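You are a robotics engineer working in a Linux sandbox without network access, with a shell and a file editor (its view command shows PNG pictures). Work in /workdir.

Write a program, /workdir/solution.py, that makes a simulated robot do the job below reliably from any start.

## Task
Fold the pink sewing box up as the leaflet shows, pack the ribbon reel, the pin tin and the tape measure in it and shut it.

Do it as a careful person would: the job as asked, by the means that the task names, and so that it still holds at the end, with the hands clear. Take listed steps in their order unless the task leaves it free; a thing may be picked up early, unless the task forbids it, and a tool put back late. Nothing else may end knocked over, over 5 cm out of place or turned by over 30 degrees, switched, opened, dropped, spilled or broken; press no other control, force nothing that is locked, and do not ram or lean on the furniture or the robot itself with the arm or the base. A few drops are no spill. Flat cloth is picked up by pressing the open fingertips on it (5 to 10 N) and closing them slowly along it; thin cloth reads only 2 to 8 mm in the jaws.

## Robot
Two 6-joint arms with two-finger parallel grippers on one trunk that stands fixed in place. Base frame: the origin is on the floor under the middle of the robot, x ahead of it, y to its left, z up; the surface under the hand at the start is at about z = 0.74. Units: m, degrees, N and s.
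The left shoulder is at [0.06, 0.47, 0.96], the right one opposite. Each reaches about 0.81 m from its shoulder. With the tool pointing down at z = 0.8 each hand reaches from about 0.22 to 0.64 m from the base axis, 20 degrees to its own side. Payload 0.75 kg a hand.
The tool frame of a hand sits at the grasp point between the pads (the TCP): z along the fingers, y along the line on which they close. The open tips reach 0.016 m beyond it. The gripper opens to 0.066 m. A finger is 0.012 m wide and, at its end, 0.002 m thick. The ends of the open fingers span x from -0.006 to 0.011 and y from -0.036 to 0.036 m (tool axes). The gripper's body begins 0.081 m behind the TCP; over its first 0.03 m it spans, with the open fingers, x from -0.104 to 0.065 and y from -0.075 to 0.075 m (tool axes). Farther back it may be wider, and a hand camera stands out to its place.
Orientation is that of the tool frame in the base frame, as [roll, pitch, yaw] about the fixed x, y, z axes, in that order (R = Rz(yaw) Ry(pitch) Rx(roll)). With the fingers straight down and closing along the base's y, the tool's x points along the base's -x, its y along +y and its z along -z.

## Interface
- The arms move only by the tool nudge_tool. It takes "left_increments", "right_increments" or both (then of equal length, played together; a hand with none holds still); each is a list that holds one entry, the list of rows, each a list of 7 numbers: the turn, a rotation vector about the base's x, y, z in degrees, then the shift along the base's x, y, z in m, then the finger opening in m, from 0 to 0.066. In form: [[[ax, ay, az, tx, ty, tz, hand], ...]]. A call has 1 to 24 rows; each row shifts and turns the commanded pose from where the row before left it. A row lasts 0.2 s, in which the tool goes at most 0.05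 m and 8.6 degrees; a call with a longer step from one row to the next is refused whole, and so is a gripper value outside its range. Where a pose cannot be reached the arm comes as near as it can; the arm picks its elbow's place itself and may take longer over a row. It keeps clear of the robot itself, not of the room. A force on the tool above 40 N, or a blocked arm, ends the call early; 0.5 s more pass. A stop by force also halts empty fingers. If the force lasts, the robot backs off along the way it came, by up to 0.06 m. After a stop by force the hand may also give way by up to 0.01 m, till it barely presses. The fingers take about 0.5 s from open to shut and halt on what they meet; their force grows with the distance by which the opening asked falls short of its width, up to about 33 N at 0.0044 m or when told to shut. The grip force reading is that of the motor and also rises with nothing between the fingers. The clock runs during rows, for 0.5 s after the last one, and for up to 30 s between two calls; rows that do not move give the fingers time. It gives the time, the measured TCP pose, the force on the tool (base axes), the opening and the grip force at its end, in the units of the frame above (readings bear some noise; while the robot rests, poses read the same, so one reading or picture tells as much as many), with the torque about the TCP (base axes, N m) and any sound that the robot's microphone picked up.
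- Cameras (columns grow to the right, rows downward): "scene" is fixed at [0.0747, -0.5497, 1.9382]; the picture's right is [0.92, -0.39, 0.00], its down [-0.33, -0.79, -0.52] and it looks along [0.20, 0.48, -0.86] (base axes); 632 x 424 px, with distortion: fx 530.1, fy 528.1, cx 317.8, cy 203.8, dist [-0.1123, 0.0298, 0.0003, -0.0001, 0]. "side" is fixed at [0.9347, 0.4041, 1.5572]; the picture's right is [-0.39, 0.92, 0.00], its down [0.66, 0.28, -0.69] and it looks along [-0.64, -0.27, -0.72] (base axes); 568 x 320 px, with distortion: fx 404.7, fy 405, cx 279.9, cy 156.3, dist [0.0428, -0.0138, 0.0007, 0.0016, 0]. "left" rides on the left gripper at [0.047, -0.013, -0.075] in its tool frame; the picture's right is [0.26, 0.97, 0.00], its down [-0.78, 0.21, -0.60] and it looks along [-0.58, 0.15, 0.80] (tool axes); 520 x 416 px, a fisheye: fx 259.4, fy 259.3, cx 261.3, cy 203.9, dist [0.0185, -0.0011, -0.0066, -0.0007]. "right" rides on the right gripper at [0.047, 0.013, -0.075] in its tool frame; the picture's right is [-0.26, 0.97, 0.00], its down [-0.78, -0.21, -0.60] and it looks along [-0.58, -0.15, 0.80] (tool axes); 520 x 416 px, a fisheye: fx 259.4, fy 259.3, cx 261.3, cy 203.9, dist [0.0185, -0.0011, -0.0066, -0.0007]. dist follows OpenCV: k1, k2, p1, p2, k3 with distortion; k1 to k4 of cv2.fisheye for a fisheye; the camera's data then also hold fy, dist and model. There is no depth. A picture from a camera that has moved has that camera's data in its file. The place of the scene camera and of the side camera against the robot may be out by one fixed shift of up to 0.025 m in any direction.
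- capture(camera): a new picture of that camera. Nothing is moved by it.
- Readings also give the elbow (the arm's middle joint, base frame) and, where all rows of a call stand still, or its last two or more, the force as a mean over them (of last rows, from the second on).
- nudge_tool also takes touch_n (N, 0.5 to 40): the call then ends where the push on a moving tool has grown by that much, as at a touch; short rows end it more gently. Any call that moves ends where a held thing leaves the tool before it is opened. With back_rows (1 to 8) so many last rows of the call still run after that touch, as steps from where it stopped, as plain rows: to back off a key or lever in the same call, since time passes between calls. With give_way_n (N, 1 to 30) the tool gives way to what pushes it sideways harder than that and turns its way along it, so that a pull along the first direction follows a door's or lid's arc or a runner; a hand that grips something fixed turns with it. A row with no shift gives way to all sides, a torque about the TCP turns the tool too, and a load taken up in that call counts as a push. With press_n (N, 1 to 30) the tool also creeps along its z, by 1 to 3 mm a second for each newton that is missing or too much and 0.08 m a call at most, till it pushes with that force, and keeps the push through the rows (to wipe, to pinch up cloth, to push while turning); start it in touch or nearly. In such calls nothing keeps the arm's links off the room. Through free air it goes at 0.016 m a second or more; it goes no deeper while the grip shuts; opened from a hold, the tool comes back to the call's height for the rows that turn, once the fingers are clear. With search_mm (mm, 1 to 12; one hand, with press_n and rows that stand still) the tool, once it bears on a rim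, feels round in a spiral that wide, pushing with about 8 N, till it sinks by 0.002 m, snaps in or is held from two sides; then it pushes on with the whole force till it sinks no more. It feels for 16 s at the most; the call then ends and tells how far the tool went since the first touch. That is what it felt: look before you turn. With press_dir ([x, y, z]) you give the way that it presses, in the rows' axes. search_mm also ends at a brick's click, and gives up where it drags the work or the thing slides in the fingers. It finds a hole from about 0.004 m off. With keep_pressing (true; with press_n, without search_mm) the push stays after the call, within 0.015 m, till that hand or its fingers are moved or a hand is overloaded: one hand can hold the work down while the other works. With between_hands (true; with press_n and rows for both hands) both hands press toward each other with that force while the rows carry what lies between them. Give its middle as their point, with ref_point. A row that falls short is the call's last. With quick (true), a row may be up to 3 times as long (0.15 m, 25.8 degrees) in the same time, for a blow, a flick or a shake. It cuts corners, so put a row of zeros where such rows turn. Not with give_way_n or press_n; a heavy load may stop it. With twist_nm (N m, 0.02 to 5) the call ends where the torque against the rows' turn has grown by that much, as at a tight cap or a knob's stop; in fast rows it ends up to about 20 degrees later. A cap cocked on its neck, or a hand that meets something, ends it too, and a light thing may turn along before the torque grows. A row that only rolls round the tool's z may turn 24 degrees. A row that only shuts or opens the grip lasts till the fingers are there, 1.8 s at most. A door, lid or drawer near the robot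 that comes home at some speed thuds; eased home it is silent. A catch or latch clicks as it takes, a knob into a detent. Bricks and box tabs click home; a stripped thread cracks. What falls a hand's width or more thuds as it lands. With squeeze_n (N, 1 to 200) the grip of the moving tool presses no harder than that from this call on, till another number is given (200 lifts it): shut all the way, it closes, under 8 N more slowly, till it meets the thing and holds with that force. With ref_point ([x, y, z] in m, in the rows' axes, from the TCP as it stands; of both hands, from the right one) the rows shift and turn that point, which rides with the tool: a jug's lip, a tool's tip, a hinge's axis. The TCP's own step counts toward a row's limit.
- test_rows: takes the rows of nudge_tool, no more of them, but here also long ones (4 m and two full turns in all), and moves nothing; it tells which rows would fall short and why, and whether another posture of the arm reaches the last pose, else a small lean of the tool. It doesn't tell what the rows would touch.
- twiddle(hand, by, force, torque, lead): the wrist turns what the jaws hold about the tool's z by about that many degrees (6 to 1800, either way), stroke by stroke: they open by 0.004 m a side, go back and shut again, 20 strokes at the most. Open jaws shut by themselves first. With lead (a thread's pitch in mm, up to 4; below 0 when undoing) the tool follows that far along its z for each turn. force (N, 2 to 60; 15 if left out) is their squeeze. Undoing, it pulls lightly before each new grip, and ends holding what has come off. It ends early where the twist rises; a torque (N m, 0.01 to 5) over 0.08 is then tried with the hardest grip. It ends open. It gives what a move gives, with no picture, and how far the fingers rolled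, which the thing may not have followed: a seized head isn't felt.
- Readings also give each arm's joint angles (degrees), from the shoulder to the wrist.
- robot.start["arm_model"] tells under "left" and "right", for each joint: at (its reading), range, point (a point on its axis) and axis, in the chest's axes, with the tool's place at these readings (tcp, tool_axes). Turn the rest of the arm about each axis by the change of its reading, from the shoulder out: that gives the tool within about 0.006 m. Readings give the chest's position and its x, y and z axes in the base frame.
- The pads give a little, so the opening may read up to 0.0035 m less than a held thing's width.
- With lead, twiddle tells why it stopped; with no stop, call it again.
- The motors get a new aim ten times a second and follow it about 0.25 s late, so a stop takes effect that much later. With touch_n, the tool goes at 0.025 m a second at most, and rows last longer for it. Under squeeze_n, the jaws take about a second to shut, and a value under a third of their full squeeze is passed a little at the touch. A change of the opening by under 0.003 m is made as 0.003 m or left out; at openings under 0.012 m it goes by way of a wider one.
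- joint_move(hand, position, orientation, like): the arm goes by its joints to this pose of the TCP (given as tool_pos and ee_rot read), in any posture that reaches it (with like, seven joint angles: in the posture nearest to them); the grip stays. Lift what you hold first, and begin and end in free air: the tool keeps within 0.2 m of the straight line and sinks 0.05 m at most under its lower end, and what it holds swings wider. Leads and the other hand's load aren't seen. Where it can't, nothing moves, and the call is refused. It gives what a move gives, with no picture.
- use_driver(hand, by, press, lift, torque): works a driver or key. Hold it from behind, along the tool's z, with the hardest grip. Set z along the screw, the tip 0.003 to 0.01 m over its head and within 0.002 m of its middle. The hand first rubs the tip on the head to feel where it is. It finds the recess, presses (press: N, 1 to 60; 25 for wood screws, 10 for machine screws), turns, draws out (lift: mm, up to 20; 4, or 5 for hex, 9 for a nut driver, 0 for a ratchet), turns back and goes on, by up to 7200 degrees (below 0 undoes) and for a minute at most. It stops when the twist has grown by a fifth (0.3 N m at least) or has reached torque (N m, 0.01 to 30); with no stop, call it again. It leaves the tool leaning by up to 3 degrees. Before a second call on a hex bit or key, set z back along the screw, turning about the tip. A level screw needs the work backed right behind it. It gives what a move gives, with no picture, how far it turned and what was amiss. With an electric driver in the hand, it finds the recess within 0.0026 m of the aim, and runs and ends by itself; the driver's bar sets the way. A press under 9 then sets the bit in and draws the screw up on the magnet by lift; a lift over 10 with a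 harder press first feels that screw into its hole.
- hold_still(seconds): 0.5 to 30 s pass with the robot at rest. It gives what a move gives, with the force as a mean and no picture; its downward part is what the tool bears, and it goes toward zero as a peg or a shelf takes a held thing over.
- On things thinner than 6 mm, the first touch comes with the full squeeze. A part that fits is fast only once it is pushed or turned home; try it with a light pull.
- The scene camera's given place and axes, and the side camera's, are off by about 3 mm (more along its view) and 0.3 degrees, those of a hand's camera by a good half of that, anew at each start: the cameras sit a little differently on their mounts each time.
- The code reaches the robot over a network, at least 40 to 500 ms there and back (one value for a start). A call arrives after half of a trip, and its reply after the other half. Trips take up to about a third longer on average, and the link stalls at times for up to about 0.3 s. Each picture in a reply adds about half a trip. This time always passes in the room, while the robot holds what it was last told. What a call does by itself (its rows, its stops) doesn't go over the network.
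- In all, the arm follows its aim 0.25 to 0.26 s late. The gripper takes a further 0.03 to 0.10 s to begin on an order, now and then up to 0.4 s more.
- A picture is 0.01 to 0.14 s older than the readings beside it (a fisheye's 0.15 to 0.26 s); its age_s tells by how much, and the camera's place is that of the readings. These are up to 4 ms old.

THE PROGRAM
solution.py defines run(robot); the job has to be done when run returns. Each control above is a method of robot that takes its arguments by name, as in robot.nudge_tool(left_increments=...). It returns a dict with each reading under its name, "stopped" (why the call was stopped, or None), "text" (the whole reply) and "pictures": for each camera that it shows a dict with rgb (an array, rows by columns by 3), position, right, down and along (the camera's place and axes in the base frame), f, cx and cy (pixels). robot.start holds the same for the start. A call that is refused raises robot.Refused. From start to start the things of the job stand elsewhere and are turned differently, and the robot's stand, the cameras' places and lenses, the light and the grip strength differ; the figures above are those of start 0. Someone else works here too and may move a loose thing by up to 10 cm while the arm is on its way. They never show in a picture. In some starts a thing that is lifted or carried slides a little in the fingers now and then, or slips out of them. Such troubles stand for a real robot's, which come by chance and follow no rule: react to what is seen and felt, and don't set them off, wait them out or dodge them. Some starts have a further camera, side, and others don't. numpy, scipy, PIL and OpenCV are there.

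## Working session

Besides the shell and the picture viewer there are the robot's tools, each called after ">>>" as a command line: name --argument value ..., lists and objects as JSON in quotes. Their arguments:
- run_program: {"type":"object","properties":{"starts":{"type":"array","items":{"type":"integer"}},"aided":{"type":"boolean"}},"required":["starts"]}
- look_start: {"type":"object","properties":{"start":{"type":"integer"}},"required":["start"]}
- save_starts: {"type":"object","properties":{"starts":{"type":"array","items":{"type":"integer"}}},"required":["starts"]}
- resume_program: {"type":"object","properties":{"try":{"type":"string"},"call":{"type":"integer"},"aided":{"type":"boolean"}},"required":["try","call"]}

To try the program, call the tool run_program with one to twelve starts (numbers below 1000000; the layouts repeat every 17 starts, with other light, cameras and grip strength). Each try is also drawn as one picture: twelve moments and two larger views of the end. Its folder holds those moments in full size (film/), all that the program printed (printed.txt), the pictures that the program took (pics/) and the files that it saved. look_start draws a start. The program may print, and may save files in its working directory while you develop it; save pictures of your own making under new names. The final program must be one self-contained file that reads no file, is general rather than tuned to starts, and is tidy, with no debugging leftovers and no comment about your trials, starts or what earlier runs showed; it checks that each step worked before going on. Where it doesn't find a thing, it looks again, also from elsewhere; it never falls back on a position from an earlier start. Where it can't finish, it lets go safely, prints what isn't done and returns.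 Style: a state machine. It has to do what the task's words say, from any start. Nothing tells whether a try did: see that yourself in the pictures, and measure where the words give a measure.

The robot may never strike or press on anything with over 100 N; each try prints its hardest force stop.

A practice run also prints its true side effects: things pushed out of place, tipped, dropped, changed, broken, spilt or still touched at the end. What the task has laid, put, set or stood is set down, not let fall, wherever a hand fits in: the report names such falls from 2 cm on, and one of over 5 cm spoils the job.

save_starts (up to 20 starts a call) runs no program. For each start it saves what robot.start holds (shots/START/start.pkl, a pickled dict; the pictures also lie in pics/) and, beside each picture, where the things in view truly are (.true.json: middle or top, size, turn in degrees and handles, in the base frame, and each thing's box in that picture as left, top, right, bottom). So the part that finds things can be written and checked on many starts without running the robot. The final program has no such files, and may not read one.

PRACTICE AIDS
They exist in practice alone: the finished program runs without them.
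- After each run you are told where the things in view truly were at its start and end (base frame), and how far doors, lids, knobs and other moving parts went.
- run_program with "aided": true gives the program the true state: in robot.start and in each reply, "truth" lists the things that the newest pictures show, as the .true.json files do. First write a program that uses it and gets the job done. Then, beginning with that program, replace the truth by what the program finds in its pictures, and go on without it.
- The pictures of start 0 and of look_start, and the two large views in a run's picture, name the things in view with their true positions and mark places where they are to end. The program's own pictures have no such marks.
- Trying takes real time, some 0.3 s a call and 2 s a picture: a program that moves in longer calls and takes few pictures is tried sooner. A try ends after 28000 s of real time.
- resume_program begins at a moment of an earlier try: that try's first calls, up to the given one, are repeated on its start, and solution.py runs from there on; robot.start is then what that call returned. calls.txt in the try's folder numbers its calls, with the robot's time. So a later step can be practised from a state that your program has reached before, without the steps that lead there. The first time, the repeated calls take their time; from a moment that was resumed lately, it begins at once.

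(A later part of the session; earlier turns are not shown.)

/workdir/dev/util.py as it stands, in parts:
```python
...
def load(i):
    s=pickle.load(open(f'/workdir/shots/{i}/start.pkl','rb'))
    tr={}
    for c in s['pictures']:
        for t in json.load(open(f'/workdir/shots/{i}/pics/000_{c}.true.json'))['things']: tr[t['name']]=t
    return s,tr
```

```bash
cd /workdir && sed -n 330,660p src/d_job.py
```

```text
        width = 274
        self.steady()
        edge = Edge(self, 'left', [(0, 370.5), (25, 370.5), (50, 370.5)], 90, 36,
                    [(15, 22), (-26, 22), (-80, 195), (-280, 255)], LID)
        (place, tool), pivot = self.arms['right'].pose(), self.box.at(0, -98, 0)
        tip = about(self.box.axes[:, 0], 7.5)
        self.move('right', dict(p=pivot + tip @ (place - pivot), R=tip @ tool, force=-3 * UP), turn=3, still=1)
        self.arrive('left', edge.at(14, 22), CLEAR + 0.04)
        edge.move(edge.at(-26, 22, step=0.01))
        self.rig.move({'left': [edge.ramp(width, angle, 20, 2, rows=3) for angle in (18, 24, 30)],
                       'right': [dict(p=place, R=tool, rows=7, force=-8 * UP)]})
        edge.move(*[edge.ramp(width, angle, 20, 1) for angle in np.linspace(40, 106, 8)], dict(rows=18))
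        edge.move(*[edge.ramp(width, angle, 20, 0, step=0.035) for angle in (90, 75, 60, 45)],
                  edge.at(-55, 185, force=SLACK), edge.at(-70, 280))
        self.look({'back': 39, 'lid': 8})

    def wing(self, k):
        """Pinches a wing of the lid and twists it over, with a second grip if one cannot go all the way."""
        wing, slant, furthest = ('wing', k), 36, 151
        self.steady()
        begin = self.box.angles[wing]

        def pose(turn, flip, angle, back=0, **more):
            return self.box.folded({wing: angle}).pinch(wing, 114 * k, 296, -90 - k * turn, flip, back, **more)

        def poses(turn, flip):
            return ([pose(turn, flip, begin, back, gap=0.05) for back in (35, 0)]
                    + [pose(slant, flip, angle, gap=0.01) for angle in (55, 90, 120, furthest)])

        options = [(0.3 * (slant - turn), turn, flip) for turn in range(0, slant + 1, 6) for flip in (1, -1)]
        turn, flip = self.room('left', skip=LID).choose(options, poses)
        self.arrive('left', pose(turn, flip, begin, 35, gap=0.05))
        self.go('left', pose(turn, flip, begin), step=0.015)
        self.grip_card('left')
        if turn < slant:
            self.move('left', *[pose(turn, flip, angle) for angle in np.linspace(begin, 100, 6)], turn=7)
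            self.go('left', pose(turn, flip, 80), pose(turn, flip, 55), dict(gap=0.022, rows=2), pose(slant, flip, 55))
            self.grip_card('left')
            begin = 55
        self.move('left', *[pose(slant, flip, angle) for angle in np.linspace(begin, 130, 7)],
                  *[pose(slant, flip, angle, rows=3) for angle in (140, 146, furthest)], turn=7)
        self.rig.wait(5)
        self.move('left', *[pose(slant, flip, angle) for angle in np.linspace(furthest, 88, 5)],
                  dict(gap=0.02, rows=3), pose(slant, flip, 88, 40), turn=8)
        self.look({wing: 86, 'flap': self.box.angles['flap'] - 5})

    def flap(self):
        """Pinches the flap and twists it over. It stays short of square, so that its spring holds the lid shut."""
        self.steady()
        angles, furthest = self.box.angles, 122

        def pose(flip, lowest, angle, part, back=0, **more):
            box = self.box.folded({'flap': angle, 'back': angles['back'] + part * (lowest - angles['back']),
                                   'lid': angles['lid'] + 3 * part})
            return box.pinch('flap', 0, 354, -90, flip, back, **more)

        def twist(*grip, **more):
            return [pose(*grip, angles['flap'] + part * (furthest - angles['flap']), part, **more)
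                    for part in np.linspace(0, 1, 9)]

        options = [(0.1 * abs(lowest - 22) + (flip > 0), flip, lowest) for lowest in range(10, 40, 4) for flip in (1, -1)]
        grip = self.room('left', skip=LID).choose(
            options, lambda *grip: [pose(*grip, angles['flap'], 0, 35, gap=0.05)] + twist(*grip, gap=0.01)[::2])
        self.arrive('left', pose(*grip, angles['flap'], 0, 35, gap=0.05))
        self.go('left', twist(*grip)[0], step=0.015)
        self.grip_card('left')
        self.move('left', *twist(*grip), dict(rows=15), turn=7)
        self.move('left', pose(*grip, 98, 0.5), pose(*grip, 72, 0), dict(gap=0.02, rows=3), pose(*grip, 72, 0, 35), turn=8)
        self.look({'flap': 70, 'back': angles['back']})

    def plan_carry(self, name):
        """The grasp of a notion, the place in the box that it goes to, and the hand's pose there."""
        place, width = self.notions[name], NOTIONS[name][3]
        inside = np.abs(self.box.local(np.array([*place[:2], TABLE]))).max() < 90
        on_tray = np.linalg.norm(self.tray[:, :2] - place[:2], axis=1).min() < 0.01
        floor = CARD * MM if inside else TRAY_FLOOR * on_tray
        height = (5 + 0.7 * self.touch['right']) * MM
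        others = cKDTree(np.reshape([point[:2] for other in self.packed
                                     for point in footprint(other, self.notions[other])], (-1, 2)))
        toward = bearing(*(SHOULDER['right'][:2] - place[:2]))
        round_one = len(NOTIONS[name][2]) == 1
        leans = toward + np.arange(-90, 91, 15) if round_one else place[2] + np.array([0, 180])

        def grasp(lean, tilt):
            return dict(p=np.array([*place[:2], TABLE + floor + height]), R=WORLD.leaning(tilt, lean), gap=OPEN)

        def drop(u, v, turn, tilt):
            tool = self.box.leaning(tilt, self.box.toward('right') + turn)
            return dict(p=self.box.at(u, v, CARD) + height * UP, R=tool, gap=width + 0.01)

        def berth(u, v, turn):
            return np.array([*self.box.at(u, v, 0)[:2], self.box.place[2] + self.box.toward('right') + turn])

        def fits(*spot):
            """Whether it lies clear there of the other notions and of the way of the wings and the flap."""
            points = footprint(name, berth(*spot))
            u, v, _ = self.box.local(points).T
            return np.abs(u).max() < 74 and -58 < v.min() and v.max() < 78 and others.query(points[:, :2])[0].min() > 0.01

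        room, (u0, v0) = self.room('right', skip=[name]), BERTHS[name]
        spots = [(0.2 * np.hypot(du, dv) + 0.03 * abs(turn), u0 + du, v0 + dv, turn) for du in (0, -10, 10)
                 for dv in (0, -10, 10) for turn in (0, -20, 20, -40, 40) if fits(u0 + du, v0 + dv, turn)]
        options = [(cost + 0.1 * tilt, *spot, tilt) for cost, *spot in spots for tilt in range(0, 46, 5)]
        *spot, tilt = room.choose(options, lambda *option: [drop(*option), shifted(drop(*option), 0.065 * UP)])
        lean, = room.choose([(1 - cos(lean - toward), lean) for lean in leans],
                            lambda lean: [grasp(lean, tilt), shifted(grasp(lean, tilt), 0.06 * UP)])
        return grasp(lean, tilt), berth(*spot), drop(*spot, tilt)

    def pack(self, name):
        """Takes a notion and sets it down in the box."""
        width = NOTIONS[name][3]
        if 'right' in self.busy:
            self.let_go('right')
        self.park('left')
        self.seek([name], self.notions[name], 0.14 if self.tries['pack', name] == 1 else 0.4)
        for _ in range(4):
            self.arrive('right', shifted(self.plan_carry(name)[0], 0.06 * UP))
            before, seen = self.notions[name], find_notion(name, self.views(['right']), self.notions[name], 0.12)
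            if seen is None:
                raise Fault(f'the {name} is not where it was')
            self.notions[name] = seen
            if length(seen[:2] - before[:2]) < 0.012:
                break
        grasp, berth, drop = self.plan_carry(name)
        self.go('right', shifted(grasp, 0.025 * UP), step=0.015)
        self.move('right', grasp, step=0.006, still=1)
        if self.arms['right'].error()[2] > 0.007:
            raise Fault(f'the fingers did not get down beside the {name}')
        self.move('right', dict(gap=0), still=2, squeeze_n=22)

        def check_grip():
            if not -0.008 < self.rig.opening('right') - width < 0.008:
                raise Fault(f'the {name} is not in the hand')

        check_grip()
        self.carried = grasp = dict(grasp, gap=0)
        drop = dict(drop, gap=0)
        self.move('right', shifted(grasp, 0.012 * UP, step=0.006), shifted(grasp, 0.035 * UP), step=0.012, laden=True)
        check_grip()
        spin = rotation_vector(drop['R'] @ grasp['R'].T)
        path = [dict(p=grasp['p'] + part * (drop['p'] - grasp['p']), R=rotation(part * spin) @ grasp['R'])
                for part in np.linspace(0, 1, 16)]
        self.move('right', *[shifted(way, np.interp(np.abs(self.box.local(way['p'])).max(), [165, 215], [66, 35]) * MM * UP)
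                             for way in path], laden=True)
        self.carried = drop
        self.go('right', shifted(drop, 0.012 * UP), step=0.015, laden=True)
        self.move('right', shifted(drop, -0.002 * UP, force=-2 * UP), step=0.004, still=2, laden=True)
        check_grip()
        self.move('right', dict(gap=width + 0.01, force=SLACK), still=2, squeeze_n=200)
        self.carried, self.notions[name] = None, berth
        self.lift_off('right')
        seen = find_notion(name, self.views(['right']), berth, 0.03)
        if seen is not None:
            self.notions[name] = seen
        if seen is None or length(seen[:2] - berth[:2]) > 0.02:
            raise Fault(f'the {name} is not in its place')
        self.packed.append(name)

    def athwart(self, out, tilt):
        """Attitude that closes along v, the wrist leaning out toward the lid's side and tilted toward the robot."""
        return about(-self.box.axes[:, 0], out) @ self.box.leaning(tilt, 180)

    def shut(self):
        """The left hand pushes the lid over while the right one bears on the front wall."""
        if 'right' in self.busy:
            self.let_go('right')
        self.look()
        spring, ajar = self.box.angles['lid'], 66
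        begin = self.box.angles['back'] + spring

        def push(u, out, tilt, angle, **more):
            back = min(angle - spring, 90)
            box = self.box.folded({'back': back, 'lid': angle - back})
            if angle < 113 - out:
                point = box.on('lid', u, 329, 0) - 0.025 * box.axes @ [0, sin(out - 23), cos(out - 23)]
            else:
                point = box.on('lid', u, np.interp(angle, [100, 150], [304, 246]), 0)
            return tip_at(point + 0.002 * box.axes[:, 1], self.athwart(out, tilt), 0, 6 * (tilt > 0), gap=0, **more)

        def pushes(*stance):
            return [push(*stance, angle) for angle in (begin - 8, max(begin, 90), max(begin, 120), 90 + ajar)]

        def stop(u, out, tilt):
            point = self.box.at(u, -92.5, 53 + self.touch['right'])
            return tip_at(point, self.athwart(-out, tilt), 0, 6 * (tilt > 0), gap=0)

        options = [(0.2 * abs(out - 42) + 0.05 * abs(tilt - 15) + 0.03 * u, u, out, tilt)
                   for u in (0, 20, 40) for out in (36, 42, 48) for tilt in range(0, 41, 5)]
        stance = self.room('left', skip=LID).choose(options, pushes)
        options = [(0.2 * abs(out - 48) + 0.03 * abs(tilt - 10) - 0.03 * u, u, out, tilt)
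                   for u in (0, -20) for out in (44, 48, 52) for tilt in range(0, 41, 5)]
        way = stop(*self.room('right', pushes(*stance)[2:], FRONT + both('front ear')).choose(
            options, lambda *option: [stop(*option)]))
        behind = self.box.axes[:, 1]
        self.arrive('left', shifted(push(*stance, begin - 3), 0.03 * behind))
        self.arrive('right', shifted(way, 0.012 * UP))
        self.move('right', dict(way, step=0.004), dict(force=-14 * UP, rows=2), still=1)
        self.move('left', *[push(*stance, angle) for angle in np.linspace(begin - 3, 90 + ajar, 24)], step=0.015, still=1)
        if length(self.arms['left'].error()) > 0.01:
            raise Fault('the wings did not go in')
        self.box = self.box.folded({'back': 90, 'lid': ajar})
        self.tuck(stance[2])
        self.box = self.box.folded({'lid': 90, 'flap': 90})
        self.look({'lid': 90})

    def tuck(self, left_tilt):
        """The right hand takes the lid's front corner between its fingers, bends the flap in and presses it home."""
        box, behind, lift = self.box, self.box.axes[:, 1], self.touch['right'] * MM * UP
        ajar = box.angles['lid']

        def on_lid(lid):
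            return box.folded({'lid': lid}).on('lid', 0, 307, -0.5) + lift

        def on_flap(lid, flap):
            return box.folded({'lid': lid, 'flap': flap}).on('flap', 0, 354, 0) + lift

        def wide(tilt, lid, **more):
            tool = self.athwart(-16, tilt)
            return tip_at(on_lid(lid), tool, OPEN / 2 / MM * np.sign(tool[:, 1] @ behind), 6 * (tilt > 0), gap=OPEN, **more)

        def span(tilt, upper, lower, **more):
            tool = self.athwart(-bearing((upper - lower) @ behind, upper[2] - lower[2]), tilt)
            return tip_at((upper + lower) / 2, tool, 0, 6 * (tilt > 0), gap=length(upper - lower), **more)

        def backstop(v, z):
            return tip_at(box.at(0, v, z), self.athwart(22, left_tilt), 0, 6 * (left_tilt > 0))

        tilt, = self.room('right', [self.arms['left'].waypoint()], LID).choose(
            [(0.05 * tilt, tilt) for tilt in range(0, 51, 5)], lambda tilt: [wide(tilt, ajar - 8), wide(tilt, ajar + 4)])
        here, ready = self.arms['right'].waypoint(), wide(tilt, ajar - 5)
        self.move('right', dict(force=SLACK, rows=2), shifted(here, -0.05 * here['R'][:, 2]),
                  shifted(ready, 0.02 * UP - 0.05 * behind), shifted(ready, 0.01 * UP), ready,
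                  wide(tilt, ajar + 4, step=0.008), still=1)
        self.go('left', shifted(self.arms['left'].waypoint(), 0.025 * UP), backstop(130, 80), backstop(125, 32),
                dict(backstop(101, 32), step=0.008))
        bends = [span(tilt, on_lid(ajar + 4), on_flap(ajar + 4, flap), force=newtons * behind)
                 for flap, newtons in ((box.angles['flap'], 0), (88, 2), (108, 4))]
        self.rig.move({'right': bends, 'left': [dict(force=-4 * behind, rows=8)]}, step=0.005, turn=4, still=1)
        self.move('right', *[span(tilt, on_lid(lid), on_flap(lid, 108)) for lid in (74, 78, 82.5)], step=0.006, still=1)
        outside = box.at(0, -108, 56) + lift
        self.rig.move({'right': [span(tilt, on_lid(83), outside, force=SLACK, rows=3),
                                 span(tilt, on_lid(90), outside, force=-6 * UP, step=0.004), dict(force=-12 * UP, rows=2)],
                       'left': [dict(force=SLACK, rows=3)]}, still=15)
        self.move('left', backstop(125, 40))
        self.lift_off('right')

    def recover(self):
        """Sets down what is carried, takes both hands off the work and looks at it afresh."""
        carried, self.carried = self.carried, None
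        if carried and self.rig.opening('right') > 0.01:
            self.move('right', *self.route('right', carried)[:2], dict(carried, step=0.008))
        for hand in HANDS:
            self.let_go(hand)
        if self.box is not None and ('calibrate',) in self.done:
            self.look({name: self.box.angles[name] for name in ('front', 'top', 'back', 'lid')})


# ---------------------------------------------------------------- the state machine

EAR_GOAL = {'back ear': 85, 'front ear': 74}
BERTHS = {'ribbon reel': (42, -20), 'pin tin': (-30, 38), 'tape measure': (-38, -28)}
MOST_TRIES = {'slide': 14, 'recover': 12, 'pack': 6}


def next_step(job):
    """The first step of the leaflet that is still to do, judged by what was last seen; None when all are done."""
    def wanting(state, angle, needed, wished):
        """Whether a crease falls short: of what is needed, or after one try of what is wished."""
        return angle < needed or angle < wished and job.tries[state] < 2

    for state in (('calibrate',), ('survey',)):
        if state not in job.done:
            return state
    angles = job.box.angles
    if ('wrap',) not in job.done:
        for k in (NEAR, FAR):
            if ('crease', k) not in job.done:
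                return 'crease', k
        for k in (FAR, NEAR):
            if angles['front ear', k] < 50 and angles['back ear', k] < 50 and wanting(('side', k), angles['side', k], 70, 80):
                return 'side', k
        for kind, goal in EAR_GOAL.items():
            if angles['front'] < 15 and wanting(('ears', kind), min(angles[ear] for ear in both(kind)), 65, goal):
                return 'ears', kind
        for k in (FAR, NEAR):
            if angles['front'] < 15 and angles['side', k] < 82 and not job.tries['square', k]:
                return 'square', k
        if angles['top'] + angles['inner'] < 35:
            return ('knee',) if angles['front'] > 28 else ('front',)
        return ('wrap',)
    if angles['back'] + angles['lid'] < 28:
        if wanting(('ears', 'back ear'), min(angles[ear] for ear in both('back ear')), 78, EAR_GOAL['back ear']):
            return 'ears', 'back ear'
        return ('back',)
    if angles['back'] + angles['lid'] < 80:
        for k in (FAR, NEAR):
            if angles['flap'] < 30 and wanting(('wing', k), angles['wing', k], 70, 80):
                return 'wing', k
        if angles['flap'] < 45:
            return ('flap',)
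    for name in NOTIONS:
        if name not in job.packed:
            return 'pack', name
    return ('shut',) if angles['back'] + angles['lid'] < 175 else None


def run(robot):
    job = Job(robot)
    state = next_step(job)
    while state is not None:
        step, *details = state
        job.tries[state] += 1
        if job.tries[state] > MOST_TRIES.get(step, 4):
            print('Not finished. The first step that is not done:', *next_step(job))
            return
        try:
            getattr(job, step)(*details)
        except Fault as fault:
            print(f'{step}: {fault}')
            state = ('recover',)
            continue
        job.done.add(state)
        state = next_step(job)
        job.goal = state and job.place_for(*state) if ('survey',) in job.done else None
        if job.goal is not None:
            miss = job.goal - job.box.place
            if length(miss[:2]) > 0.014 or abs(miss[2]) > 4:
                state = ('slide',)
    print('The box is folded, packed and shut.')
```

```bash
cd /workdir && cat dev/devrig.py; echo ------; cat dev/mock.py; echo ------; cat dev/vt.py; echo -----; cat dev/util.py; echo ----; cat mk.sh o.sh last.sh sheet.py; ls runs | tail -5; ls runs/$(ls runs | tail -1)
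```

```text
import base64,copy
class Counted:
    def __init__(s,r,n): s.r=r; s.n=n; s.start=r.start; s.Refused=r.Refused
    def __getattr__(s,k):
        f=getattr(s.r,k)
        def call(*a,**kw): s.n+=1; return f(*a,**kw)
        return call
_Rig=Rig
class Rig(_Rig):
    def __init__(s,robot):
        s.states={}; s.mock=getattr(robot,'mock',None) is True; s.cal=None; st=pickle.loads(base64.b64decode(RESUME)) if RESUME else None
        if st and 'left_tool_pos' not in robot.start: robot.start.update(st['last'])
        super().__init__(Counted(robot,st['n'] if st else 0))
        if st:
            for h in s.arm: s.arm[h].__dict__.update(st['arm'][h])
            s.c,s.B=st['c'],st['B']; s.ang=st.get('ang',{}); s.dz=st.get('dz',{}); s.cal=Calib(s); s.cal.__dict__.update(st['cal']); s.truth={**st['truth'],**s.truth}
    def keep(s): s.states[s.r.n]=copy.deepcopy(dict(n=s.r.n,ang=s.ang,dz=getattr(s,'dz',{}),cal={k:v for k,v in s.cal.__dict__.items() if k not in('g','PN')} if s.cal else None,arm={h:a.__dict__ for h,a in s.arm.items()},c=getattr(s,'c',None),B=getattr(s,'B',None),truth=s.truth,last={k:v for k,v in s.last.items() if k not in('pictures','arm_model','truth')}))
    def move(s,*a,**k): r=super().move(*a,**k); s.keep(); return r
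    def mark(s,t):
        s.keep(); P_('== call',s.r.n,t)
        if s.mock: s.r.r.tag=t; s.r.r.OFF.update({h:a.off for h,a in s.arm.items()})
    def save(s):
        if s.mock: print([w for w in s.worst if w[0]<8])
        super().save(); pickle.dump(s.states,open('states.pkl','wb'))
------
import sys,runpy,os,copy,numpy as np
sys.path.insert(0,'/workdir/dev')
from util import load
from scipy.spatial.transform import Rotation as Rot
os.makedirs('/tmp/mock',exist_ok=True); os.chdir('/tmp/mock')
M=runpy.run_path('/workdir/solution.py')
from scipy.spatial import cKDTree
OFF={h:np.zeros(6) for h in ('left','right')}
def blk(x,y,z,st=10):
    a=[np.linspace(*r,max(2,int((r[1]-r[0])/st)+1)) for r in (x,y,z)]; G=np.stack(np.meshgrid(*a),-1).reshape(-1,3)
    return G[sum((G[:,i]==r[0])|(G[:,i]==r[1]) for i,r in enumerate((x,y,z)))>0]
BODY=np.vstack([blk((-35,30),(-76,76),(88,125)),blk((-112,-35),(-24,24),(112,160)),blk((30,65),(-25,25),(85,125)),blk((-32,32),(-32,32),(125,250))])
FING=np.vstack([blk((-6-21*min(z,57)/57,6+21*min(z,57)/57),(0,2+24*min(z,57)/57),(z,z+.01),8) for z in range(0,90,8)])
def cloud(h,q,w):
    p,R,A,O=M['chain'](h,q); P=np.vstack([BODY,FING+[0,w*500,0],FING*[1,-1,1]-[0,w*500,0]])*[1,1,-1]/1000+[0,0,0.016]; return p+P@R.T,O
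class Robot:
    class Refused(Exception): pass
    def __init__(s,i):
        st,tr=load(i); st=dict(st); st['truth']=list(tr.values()); s.start=st; s.cur={k:v for k,v in st.items() if k!='pictures'}
        if M.get('RESUME'):
            import pickle,base64; z=pickle.loads(base64.b64decode(M['RESUME'])); st.update(z['last']); s.cur.update(z['last']); st['truth']=list(z['truth'].values()); s.cur['truth']=st['truth']
        s.cmd={h:(np.array(st[h+'_tool_pos']),M['rpy'](st[h+'_ee_rot'])) for h in ('left','right')}; s.q={h:M['qread'](st,h) for h in s.cmd}; s.n=0; s.tag=''
        if M.get('RESUME'): s.cmd={h:z['arm'][h]['cmd'] for h in s.cmd}
    def rep(s):
        for h in s.cmd:
            p,R=M['fk'](h,s.q[h]); s.cur[h+'_tool_pos']=list(p); s.cur[h+'_ee_rot']=list(Rot.from_matrix(R).as_euler('xyz',degrees=True)); s.cur[h+'_joint angles']=list(np.insert(np.degrees(s.q[h]),2,0))
        s.cur['stopped']=None; s.cur['text']='chest axes'; return dict(s.cur)
    def nudge_tool(s,left_increments=None,right_increments=None,**kw):
        s.n+=1; play=np.radians([0.14,1.1,0.35,0.2,0.2,0.2])
        n=len((left_increments or right_increments)[0]); assert 1<=n<=24; warn={}
        for k in range(n):
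            for h,r in (('left',left_increments),('right',right_increments)):
                if r is None: continue
                x=r[0][k]; assert len(r[0])==n
                assert np.linalg.norm(x[:3])<=8.6 and np.linalg.norm(x[3:6])<=0.05 and 0<=x[6]<=0.066,x
                p,R=s.cmd[h]; s.cmd[h]=(p+x[3:6],M['rv'](np.radians(x[:3]))@R); q=M['ik'](h,*s.cmd[h],s.q[h])
                if q is None: warn['UNREACH '+h]=1; continue
                d=np.degrees(q)
                if abs(d[4])<8 or d[1]>66 or d[4]>126 or d[4]<-105 or abs(d[3])>175 or abs(d[5])>175 or d[2]<12: warn['LIMIT '+h]=d.round()
                s.q[h]=s.plan[h][k]; s.cur[h+'_opening']=x[6]
            C={h:cloud(h,s.q[h]+OFF[h],s.cur[h+'_opening'])[0] for h in s.q}; dd=cKDTree(C['left']).query(C['right'],distance_upper_bound=0.05)[0].min()
            if dd<0.015: warn['hands']=min(warn.get('hands',99),round(dd*1000))
            for h,c in C.items():
                z=c[:len(BODY),2].min()-0.74
                if z<0.006: warn['table '+h]=min(warn.get('table '+h,99),round(z*1000))
                z=np.maximum(c[:,0]-0.175,c[:,2]-0.833).min()
                if z<0.004: warn['platform '+h]=min(warn.get('platform '+h,99),round(z*1000))
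        if warn and (s.tag,str(warn))!=getattr(s,'lw',0): print(s.n,s.tag,warn); s.lw=(s.tag,str(warn))
        s.cur['time_s']=round(s.cur['time_s']+0.2*n+0.7,1); return s.rep()
    def capture(s,camera): return dict(pictures={camera:s.start['pictures'].get(camera,s.start['pictures']['scene'])},truth=s.start['truth'],text='')
    def hold_still(s,seconds): return s.rep()
for i in sys.argv[1:]:
    r=Robot(int(i)%17); r.mock=True; r.OFF=OFF; M['run'](r); print('start',i,'calls',r.n,'time',r.cur['time_s'])
------
import pickle,glob,time,sys,numpy as np,cv2
np.set_printoptions(precision=1,suppress=True,linewidth=220)
exec(open('/workdir/src/a_base.py').read()+open('/workdir/src/b_sight.py').read())
NAMES={'front wall':'front','wall top':'top','inner wall':'inner','back wall':'back','lid':'lid','lid flap':'flap'}
for k,n in ((-1,'left'),(1,'right')): NAMES.update({n+' side':('side',k),n+' front ear':('front ear',k),n+' back ear':('back ear',k),n+' lid wing':('wing',k)})
def short(n): return n[:2] if isinstance(n,str) else n[0][0]+'-+'[n[1]>0]
def true_box(tr):
    b=tr['pink sewing box']; return Box((*b['centre'][:2],b['yaw']),{NAMES[n[16:]]:t['now'] for n,t in tr.items() if n[16:] in NAMES})
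OL=Outline()
def draw(view,box,err=np.zeros(6),k=2,size=(560,440),text=''):
    im=(255*(view.lens['rgb']/255.)**0.8*(0.5+0.5*view.clear[...,None])).astype(np.uint8)
    pts=OL.seen_from(box,view.origin)[0]; seen,J,miss=OL.match(box,{},view,err,np.zeros(9)); px=view.project(pts,err)[seen]
    if view.lens['model']=='fisheye': k=size[0]/520; c=np.array([260,size[1]/k/2])
    else: c=view.project(box.at(0,70,20))
    M=np.array([[k,0,size[0]/2-k*c[0]],[0,k,size[1]/2-k*c[1]]]); im=cv2.warpAffine(im,M,size,flags=cv2.INTER_CUBIC)
    for p,m in zip(px,miss): cv2.circle(im,tuple(np.round(16*(M@[*p,1])).astype(int).tolist()),20,(0,255,0) if abs(m)<2 else (255,0,0),-1,cv2.LINE_AA,4)
    cv2.putText(im,text,(4,size[1]-8),0,0.5,(255,255,0),1); return im
def sheet(ims,n=3):
    ims=list(ims)
    while len(ims)%n: ims.append(ims[0]*0)
    cv2.imwrite('/workdir/v/a.png',np.vstack([np.hstack(ims[i:i+n]) for i in range(0,len(ims),n)])[...,::-1])
-----
import cv2,numpy as np,json,pickle
def project(cam,P):
    P=np.asarray(P,float); d=P-np.asarray(cam['position'])
    x=d@np.asarray(cam['right']); y=d@np.asarray(cam['down']); z=d@np.asarray(cam['along'])
    k=cam['dist']
    if cam['model']=='fisheye':
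        r=np.hypot(x,y)+1e-12; t=np.arctan2(r,z); t2=t*t
        td=t*(1+t2*(k[0]+t2*(k[1]+t2*(k[2]+t2*k[3]))))
        a=x/r*td; b=y/r*td
        bad=t>1.35
    else:
        a=x/z; b=y/z; r2=a*a+b*b; g=1+r2*(k[0]+r2*(k[1]+r2*k[4]))
        a,b=a*g+2*k[2]*a*b+k[3]*(r2+2*a*a), b*g+k[2]*(r2+2*b*b)+2*k[3]*a*b
        bad=(z<=0)|(r2>1.2)
    uv=np.stack([cam['cx']+cam['f']*a,cam['cy']+cam['fy']*b],-1)
    uv[bad]=-1e4
    return uv
def rectify(cam,c,yaw,z,ur,vr,res):
    u=np.arange(ur[0],ur[1],res); v=np.arange(vr[1],vr[0],-res)
    U,V=np.meshgrid(u,v); cs,sn=np.cos(yaw),np.sin(yaw)
    P=np.stack([c[0]+cs*U-sn*V,c[1]+sn*U+cs*V,np.full_like(U,z)],-1)
    uv=project(cam,P).astype(np.float32)
    return cv2.remap(cam['rgb'],uv[...,0],uv[...,1],cv2.INTER_CUBIC)
def load(i):
    s=pickle.load(open(f'/workdir/shots/{i}/start.pkl','rb'))
    tr={}
    for c in s['pictures']:
        for t in json.load(open(f'/workdir/shots/{i}/pics/000_{c}.true.json'))['things']: tr[t['name']]=t
    return s,tr
----
#!/bin/bash
# mk.sh eN.py [run call]
cd /workdir/dev
python3 - "$2" "$3" > /tmp/res.py <<'PY'
import sys,pickle,base64,glob
if sys.argv[1]:
    st=pickle.load(open(sorted(glob.glob('/workdir/runs/'+sys.argv[1]+'*'))[-1]+'/states.pkl','rb'))[int(sys.argv[2])]
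    print('RESUME=',repr(base64.b64encode(pickle.dumps(st)).decode()))
else: print('RESUME=None')
PY
cat lib0.py kinlib.py vis0.py model.py ctl.py cal.py /tmp/res.py devrig.py steps.py steps2.py $1 > ../solution.py
cd ..; python3 dev/mock.py ${L:-9} 2>&1 | tail -${T:-6}
#!/bin/bash
date; cat ${1:-$(/workdir/last.sh)}/out.txt | grep -v "choose.*10 ok" | sed "s/'llw': 1.[0-9], 'rlw': 1.[0-9], //; s/'//g; s/: / /g; s/  */ /g" | cut -c1-230
#!/bin/bash
ls -d /workdir/runs/* | sort | tail -1
import sys,pickle,cv2,numpy as np,glob
run=sorted(glob.glob('/workdir/runs/*'+(sys.argv[1] if sys.argv[1]!='-' else '')+'*'))[-1]; log=pickle.load(open(run+'/log.pkl','rb'))
sel=eval(sys.argv[2]) if len(sys.argv)>2 else range(len(log)); n=int(sys.argv[3]) if len(sys.argv)>3 else 3
ims=[]
for i in sel:
    if i>=len(log): continue
    l=log[i]; im=np.zeros((424,632,3),np.uint8); a=l['pic']['rgb']; im[:a.shape[0],:a.shape[1]]=(255*(a/255.)**0.8).astype(np.uint8); cv2.putText(im,f"{i} {l['cam']} {l['tag']}",(5,20),0,0.6,(255,255,0),2); ims.append(im)
while len(ims)%n: ims.append(ims[0]*0)
cv2.imwrite('/workdir/v/a.png',np.vstack([np.hstack(ims[i:i+n]) for i in range(0,len(ims),n)])[...,::-1])
033_start15
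034_start15
035_start15
036_start15
037_start15
calls.txt
film
film.png
log.pkl
out.txt
pics
printed.txt
solution.py
states.pkl
```

```bash
cd /workdir && cat runs/037_start15/calls.txt | tail -8; cat runs/037_start15/printed.txt | tail -5; python3 - <<'E'
import sys; sys.path.insert(0,'dev')
from util import load
s,tr=load(15)
for k,v in tr.items(): print(k,{a:b for a,b in v.items() if a not in('name',)})
print([k for k in s])
E
```

```text
347 732.3 s nudge_tool
348 734.6 s nudge_tool
349 738.2 s nudge_tool
350 738.3 s capture
351 738.5 s capture
352 738.7 s capture
353 749.4 s hold_still
354 749.5 s capture
pink sewing box {'centre': [0.404, 0.082, 0.741], 'size': [0.183, 0.193, 0.003], 'yaw': -2.0, 'tilt': 0, 'foot_top_z': [0.74, 0.743], 'box': [235, 142, 306, 200]}
ribbon reel {'centre': [0.492, -0.251, 0.753], 'size': [0.052, 0.052, 0.019], 'yaw': -86.0, 'tilt': 0, 'foot_top_z': [0.744, 0.763], 'box': [271, 95, 284, 107]}
pink sewing box inside {'top': [0.404, 0.084, 0.743], 'size': [0.156, 0.156], 'yaw': -2.0}
pin tin {'centre': [0.409, -0.272, 0.753], 'size': [0.068, 0.044, 0.018], 'yaw': -72.0, 'tilt': 0, 'foot_top_z': [0.744, 0.762], 'box': [293, 95, 304, 109]}
tape measure {'centre': [0.328, -0.295, 0.753], 'size': [0.055, 0.05, 0.018], 'yaw': -66.0, 'tilt': 0, 'foot_top_z': [0.744, 0.762], 'box': [313, 97, 326, 108]}
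pink sewing box left side {'centre': [0.287, 0.086, 0.741], 'moves': 'turns', 'axis': [0.03, 1.0, 0.0], 'pivot': [0.312, 0.085, 0.741], 'now': 0.0, 'shut_open': [90.0, 0.0], 'box': [289, 155, 320, 203]}
notions tray {'centre': [0.409, -0.272, 0.744], 'size': [0.13, 0.26, 0.009], 'yaw': -76.0, 'tilt': 0, 'foot_top_z': [0.74, 0.749], 'box': [265, 92, 331, 115]}
pink sewing box left front ear {'centre': [0.283, -0.037, 0.741], 'handles': [[0.293, -0.06, 0.741]], 'moves': 'turns', 'axis': [-1.0, 0.03, 0.0], 'pivot': [0.284, -0.007, 0.741], 'now': -0.0, 'shut_open': [90.0, 0.0], 'box': [307, 144, 322, 159]}
pink sewing box front wall {'centre': [0.399, -0.039, 0.741], 'moves': 'turns', 'axis': [-1.0, 0.03, 0.0], 'pivot': [0.4, -0.015, 0.741], 'now': -0.0, 'shut_open': [90.0, 0.0], 'box': [258, 133, 310, 155]}
pink sewing box wall top {'centre': [0.399, -0.067, 0.741], 'moves': 'turns', 'axis': [-1.0, 0.03, 0.0], 'pivot': [0.399, -0.064, 0.741], 'now': -0.0, 'shut_open': [90.0, 0.0], 'box': [264, 132, 310, 145]}
pink sewing box left back ear {'centre': [0.292, 0.206, 0.741], 'handles': [[0.302, 0.227, 0.741]], 'moves': 'turns', 'axis': [1.0, -0.03, 0.0], 'pivot': [0.29, 0.179, 0.741], 'now': 0.0, 'shut_open': [90.0, 0.0], 'box': [284, 199, 303, 218]}
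pink sewing box inner wall {'centre': [0.398, -0.095, 0.741], 'handles': [[0.397, -0.111, 0.741]], 'moves': 'turns', 'axis': [-1.0, 0.03, 0.0], 'pivot': [0.398, -0.07, 0.741], 'now': 0.0, 'shut_open': [90.0, 0.0], 'box': [264, 124, 313, 143]}
pink sewing box back wall {'centre': [0.408, 0.203, 0.741], 'moves': 'turns', 'axis': [1.0, -0.03, 0.0], 'pivot': [0.407, 0.178, 0.741], 'now': -0.0, 'shut_open': [90.0, 0.0], 'box': [228, 182, 288, 213]}
pink sewing box right side {'centre': [0.52, 0.078, 0.741], 'moves': 'turns', 'axis': [-0.03, -1.0, 0.0], 'pivot': [0.495, 0.079, 0.741], 'now': 0.0, 'shut_open': [90.0, 0.0], 'box': [221, 139, 257, 182]}
pink sewing box right front ear {'centre': [0.515, -0.044, 0.741], 'handles': [[0.51, -0.067, 0.741]], 'moves': 'turns', 'axis': [-1.0, 0.03, 0.0], 'pivot': [0.517, -0.015, 0.741], 'now': -0.0, 'shut_open': [90.0, 0.0], 'box': [246, 129, 263, 142]}
black test lead {'centre': [0.717, -0.45, 0.758], 'corners': [[0.68, -0.513, 0.742], [0.791, -0.54, 0.785], [0.806, -0.377, 0.785], [0.689, -0.381, 0.753]], 'top_z': 0.785, 'box': [220, 47, 259, 75]}
['stopped', 'text', 'time_s', 'left_tool_pos', 'left_ee_rot', 'left_wrist_force', 'left_moment', 'left_opening', 'left_grip_force', 'left_joint angles', 'left_elbow', 'right_tool_pos', 'right_ee_rot', 'right_wrist_force', 'right_moment', 'right_opening', 'right_grip_force', 'right_joint angles', 'right_elbow', 'chest position', 'chest axes', 'pictures', 'arm_model']
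```

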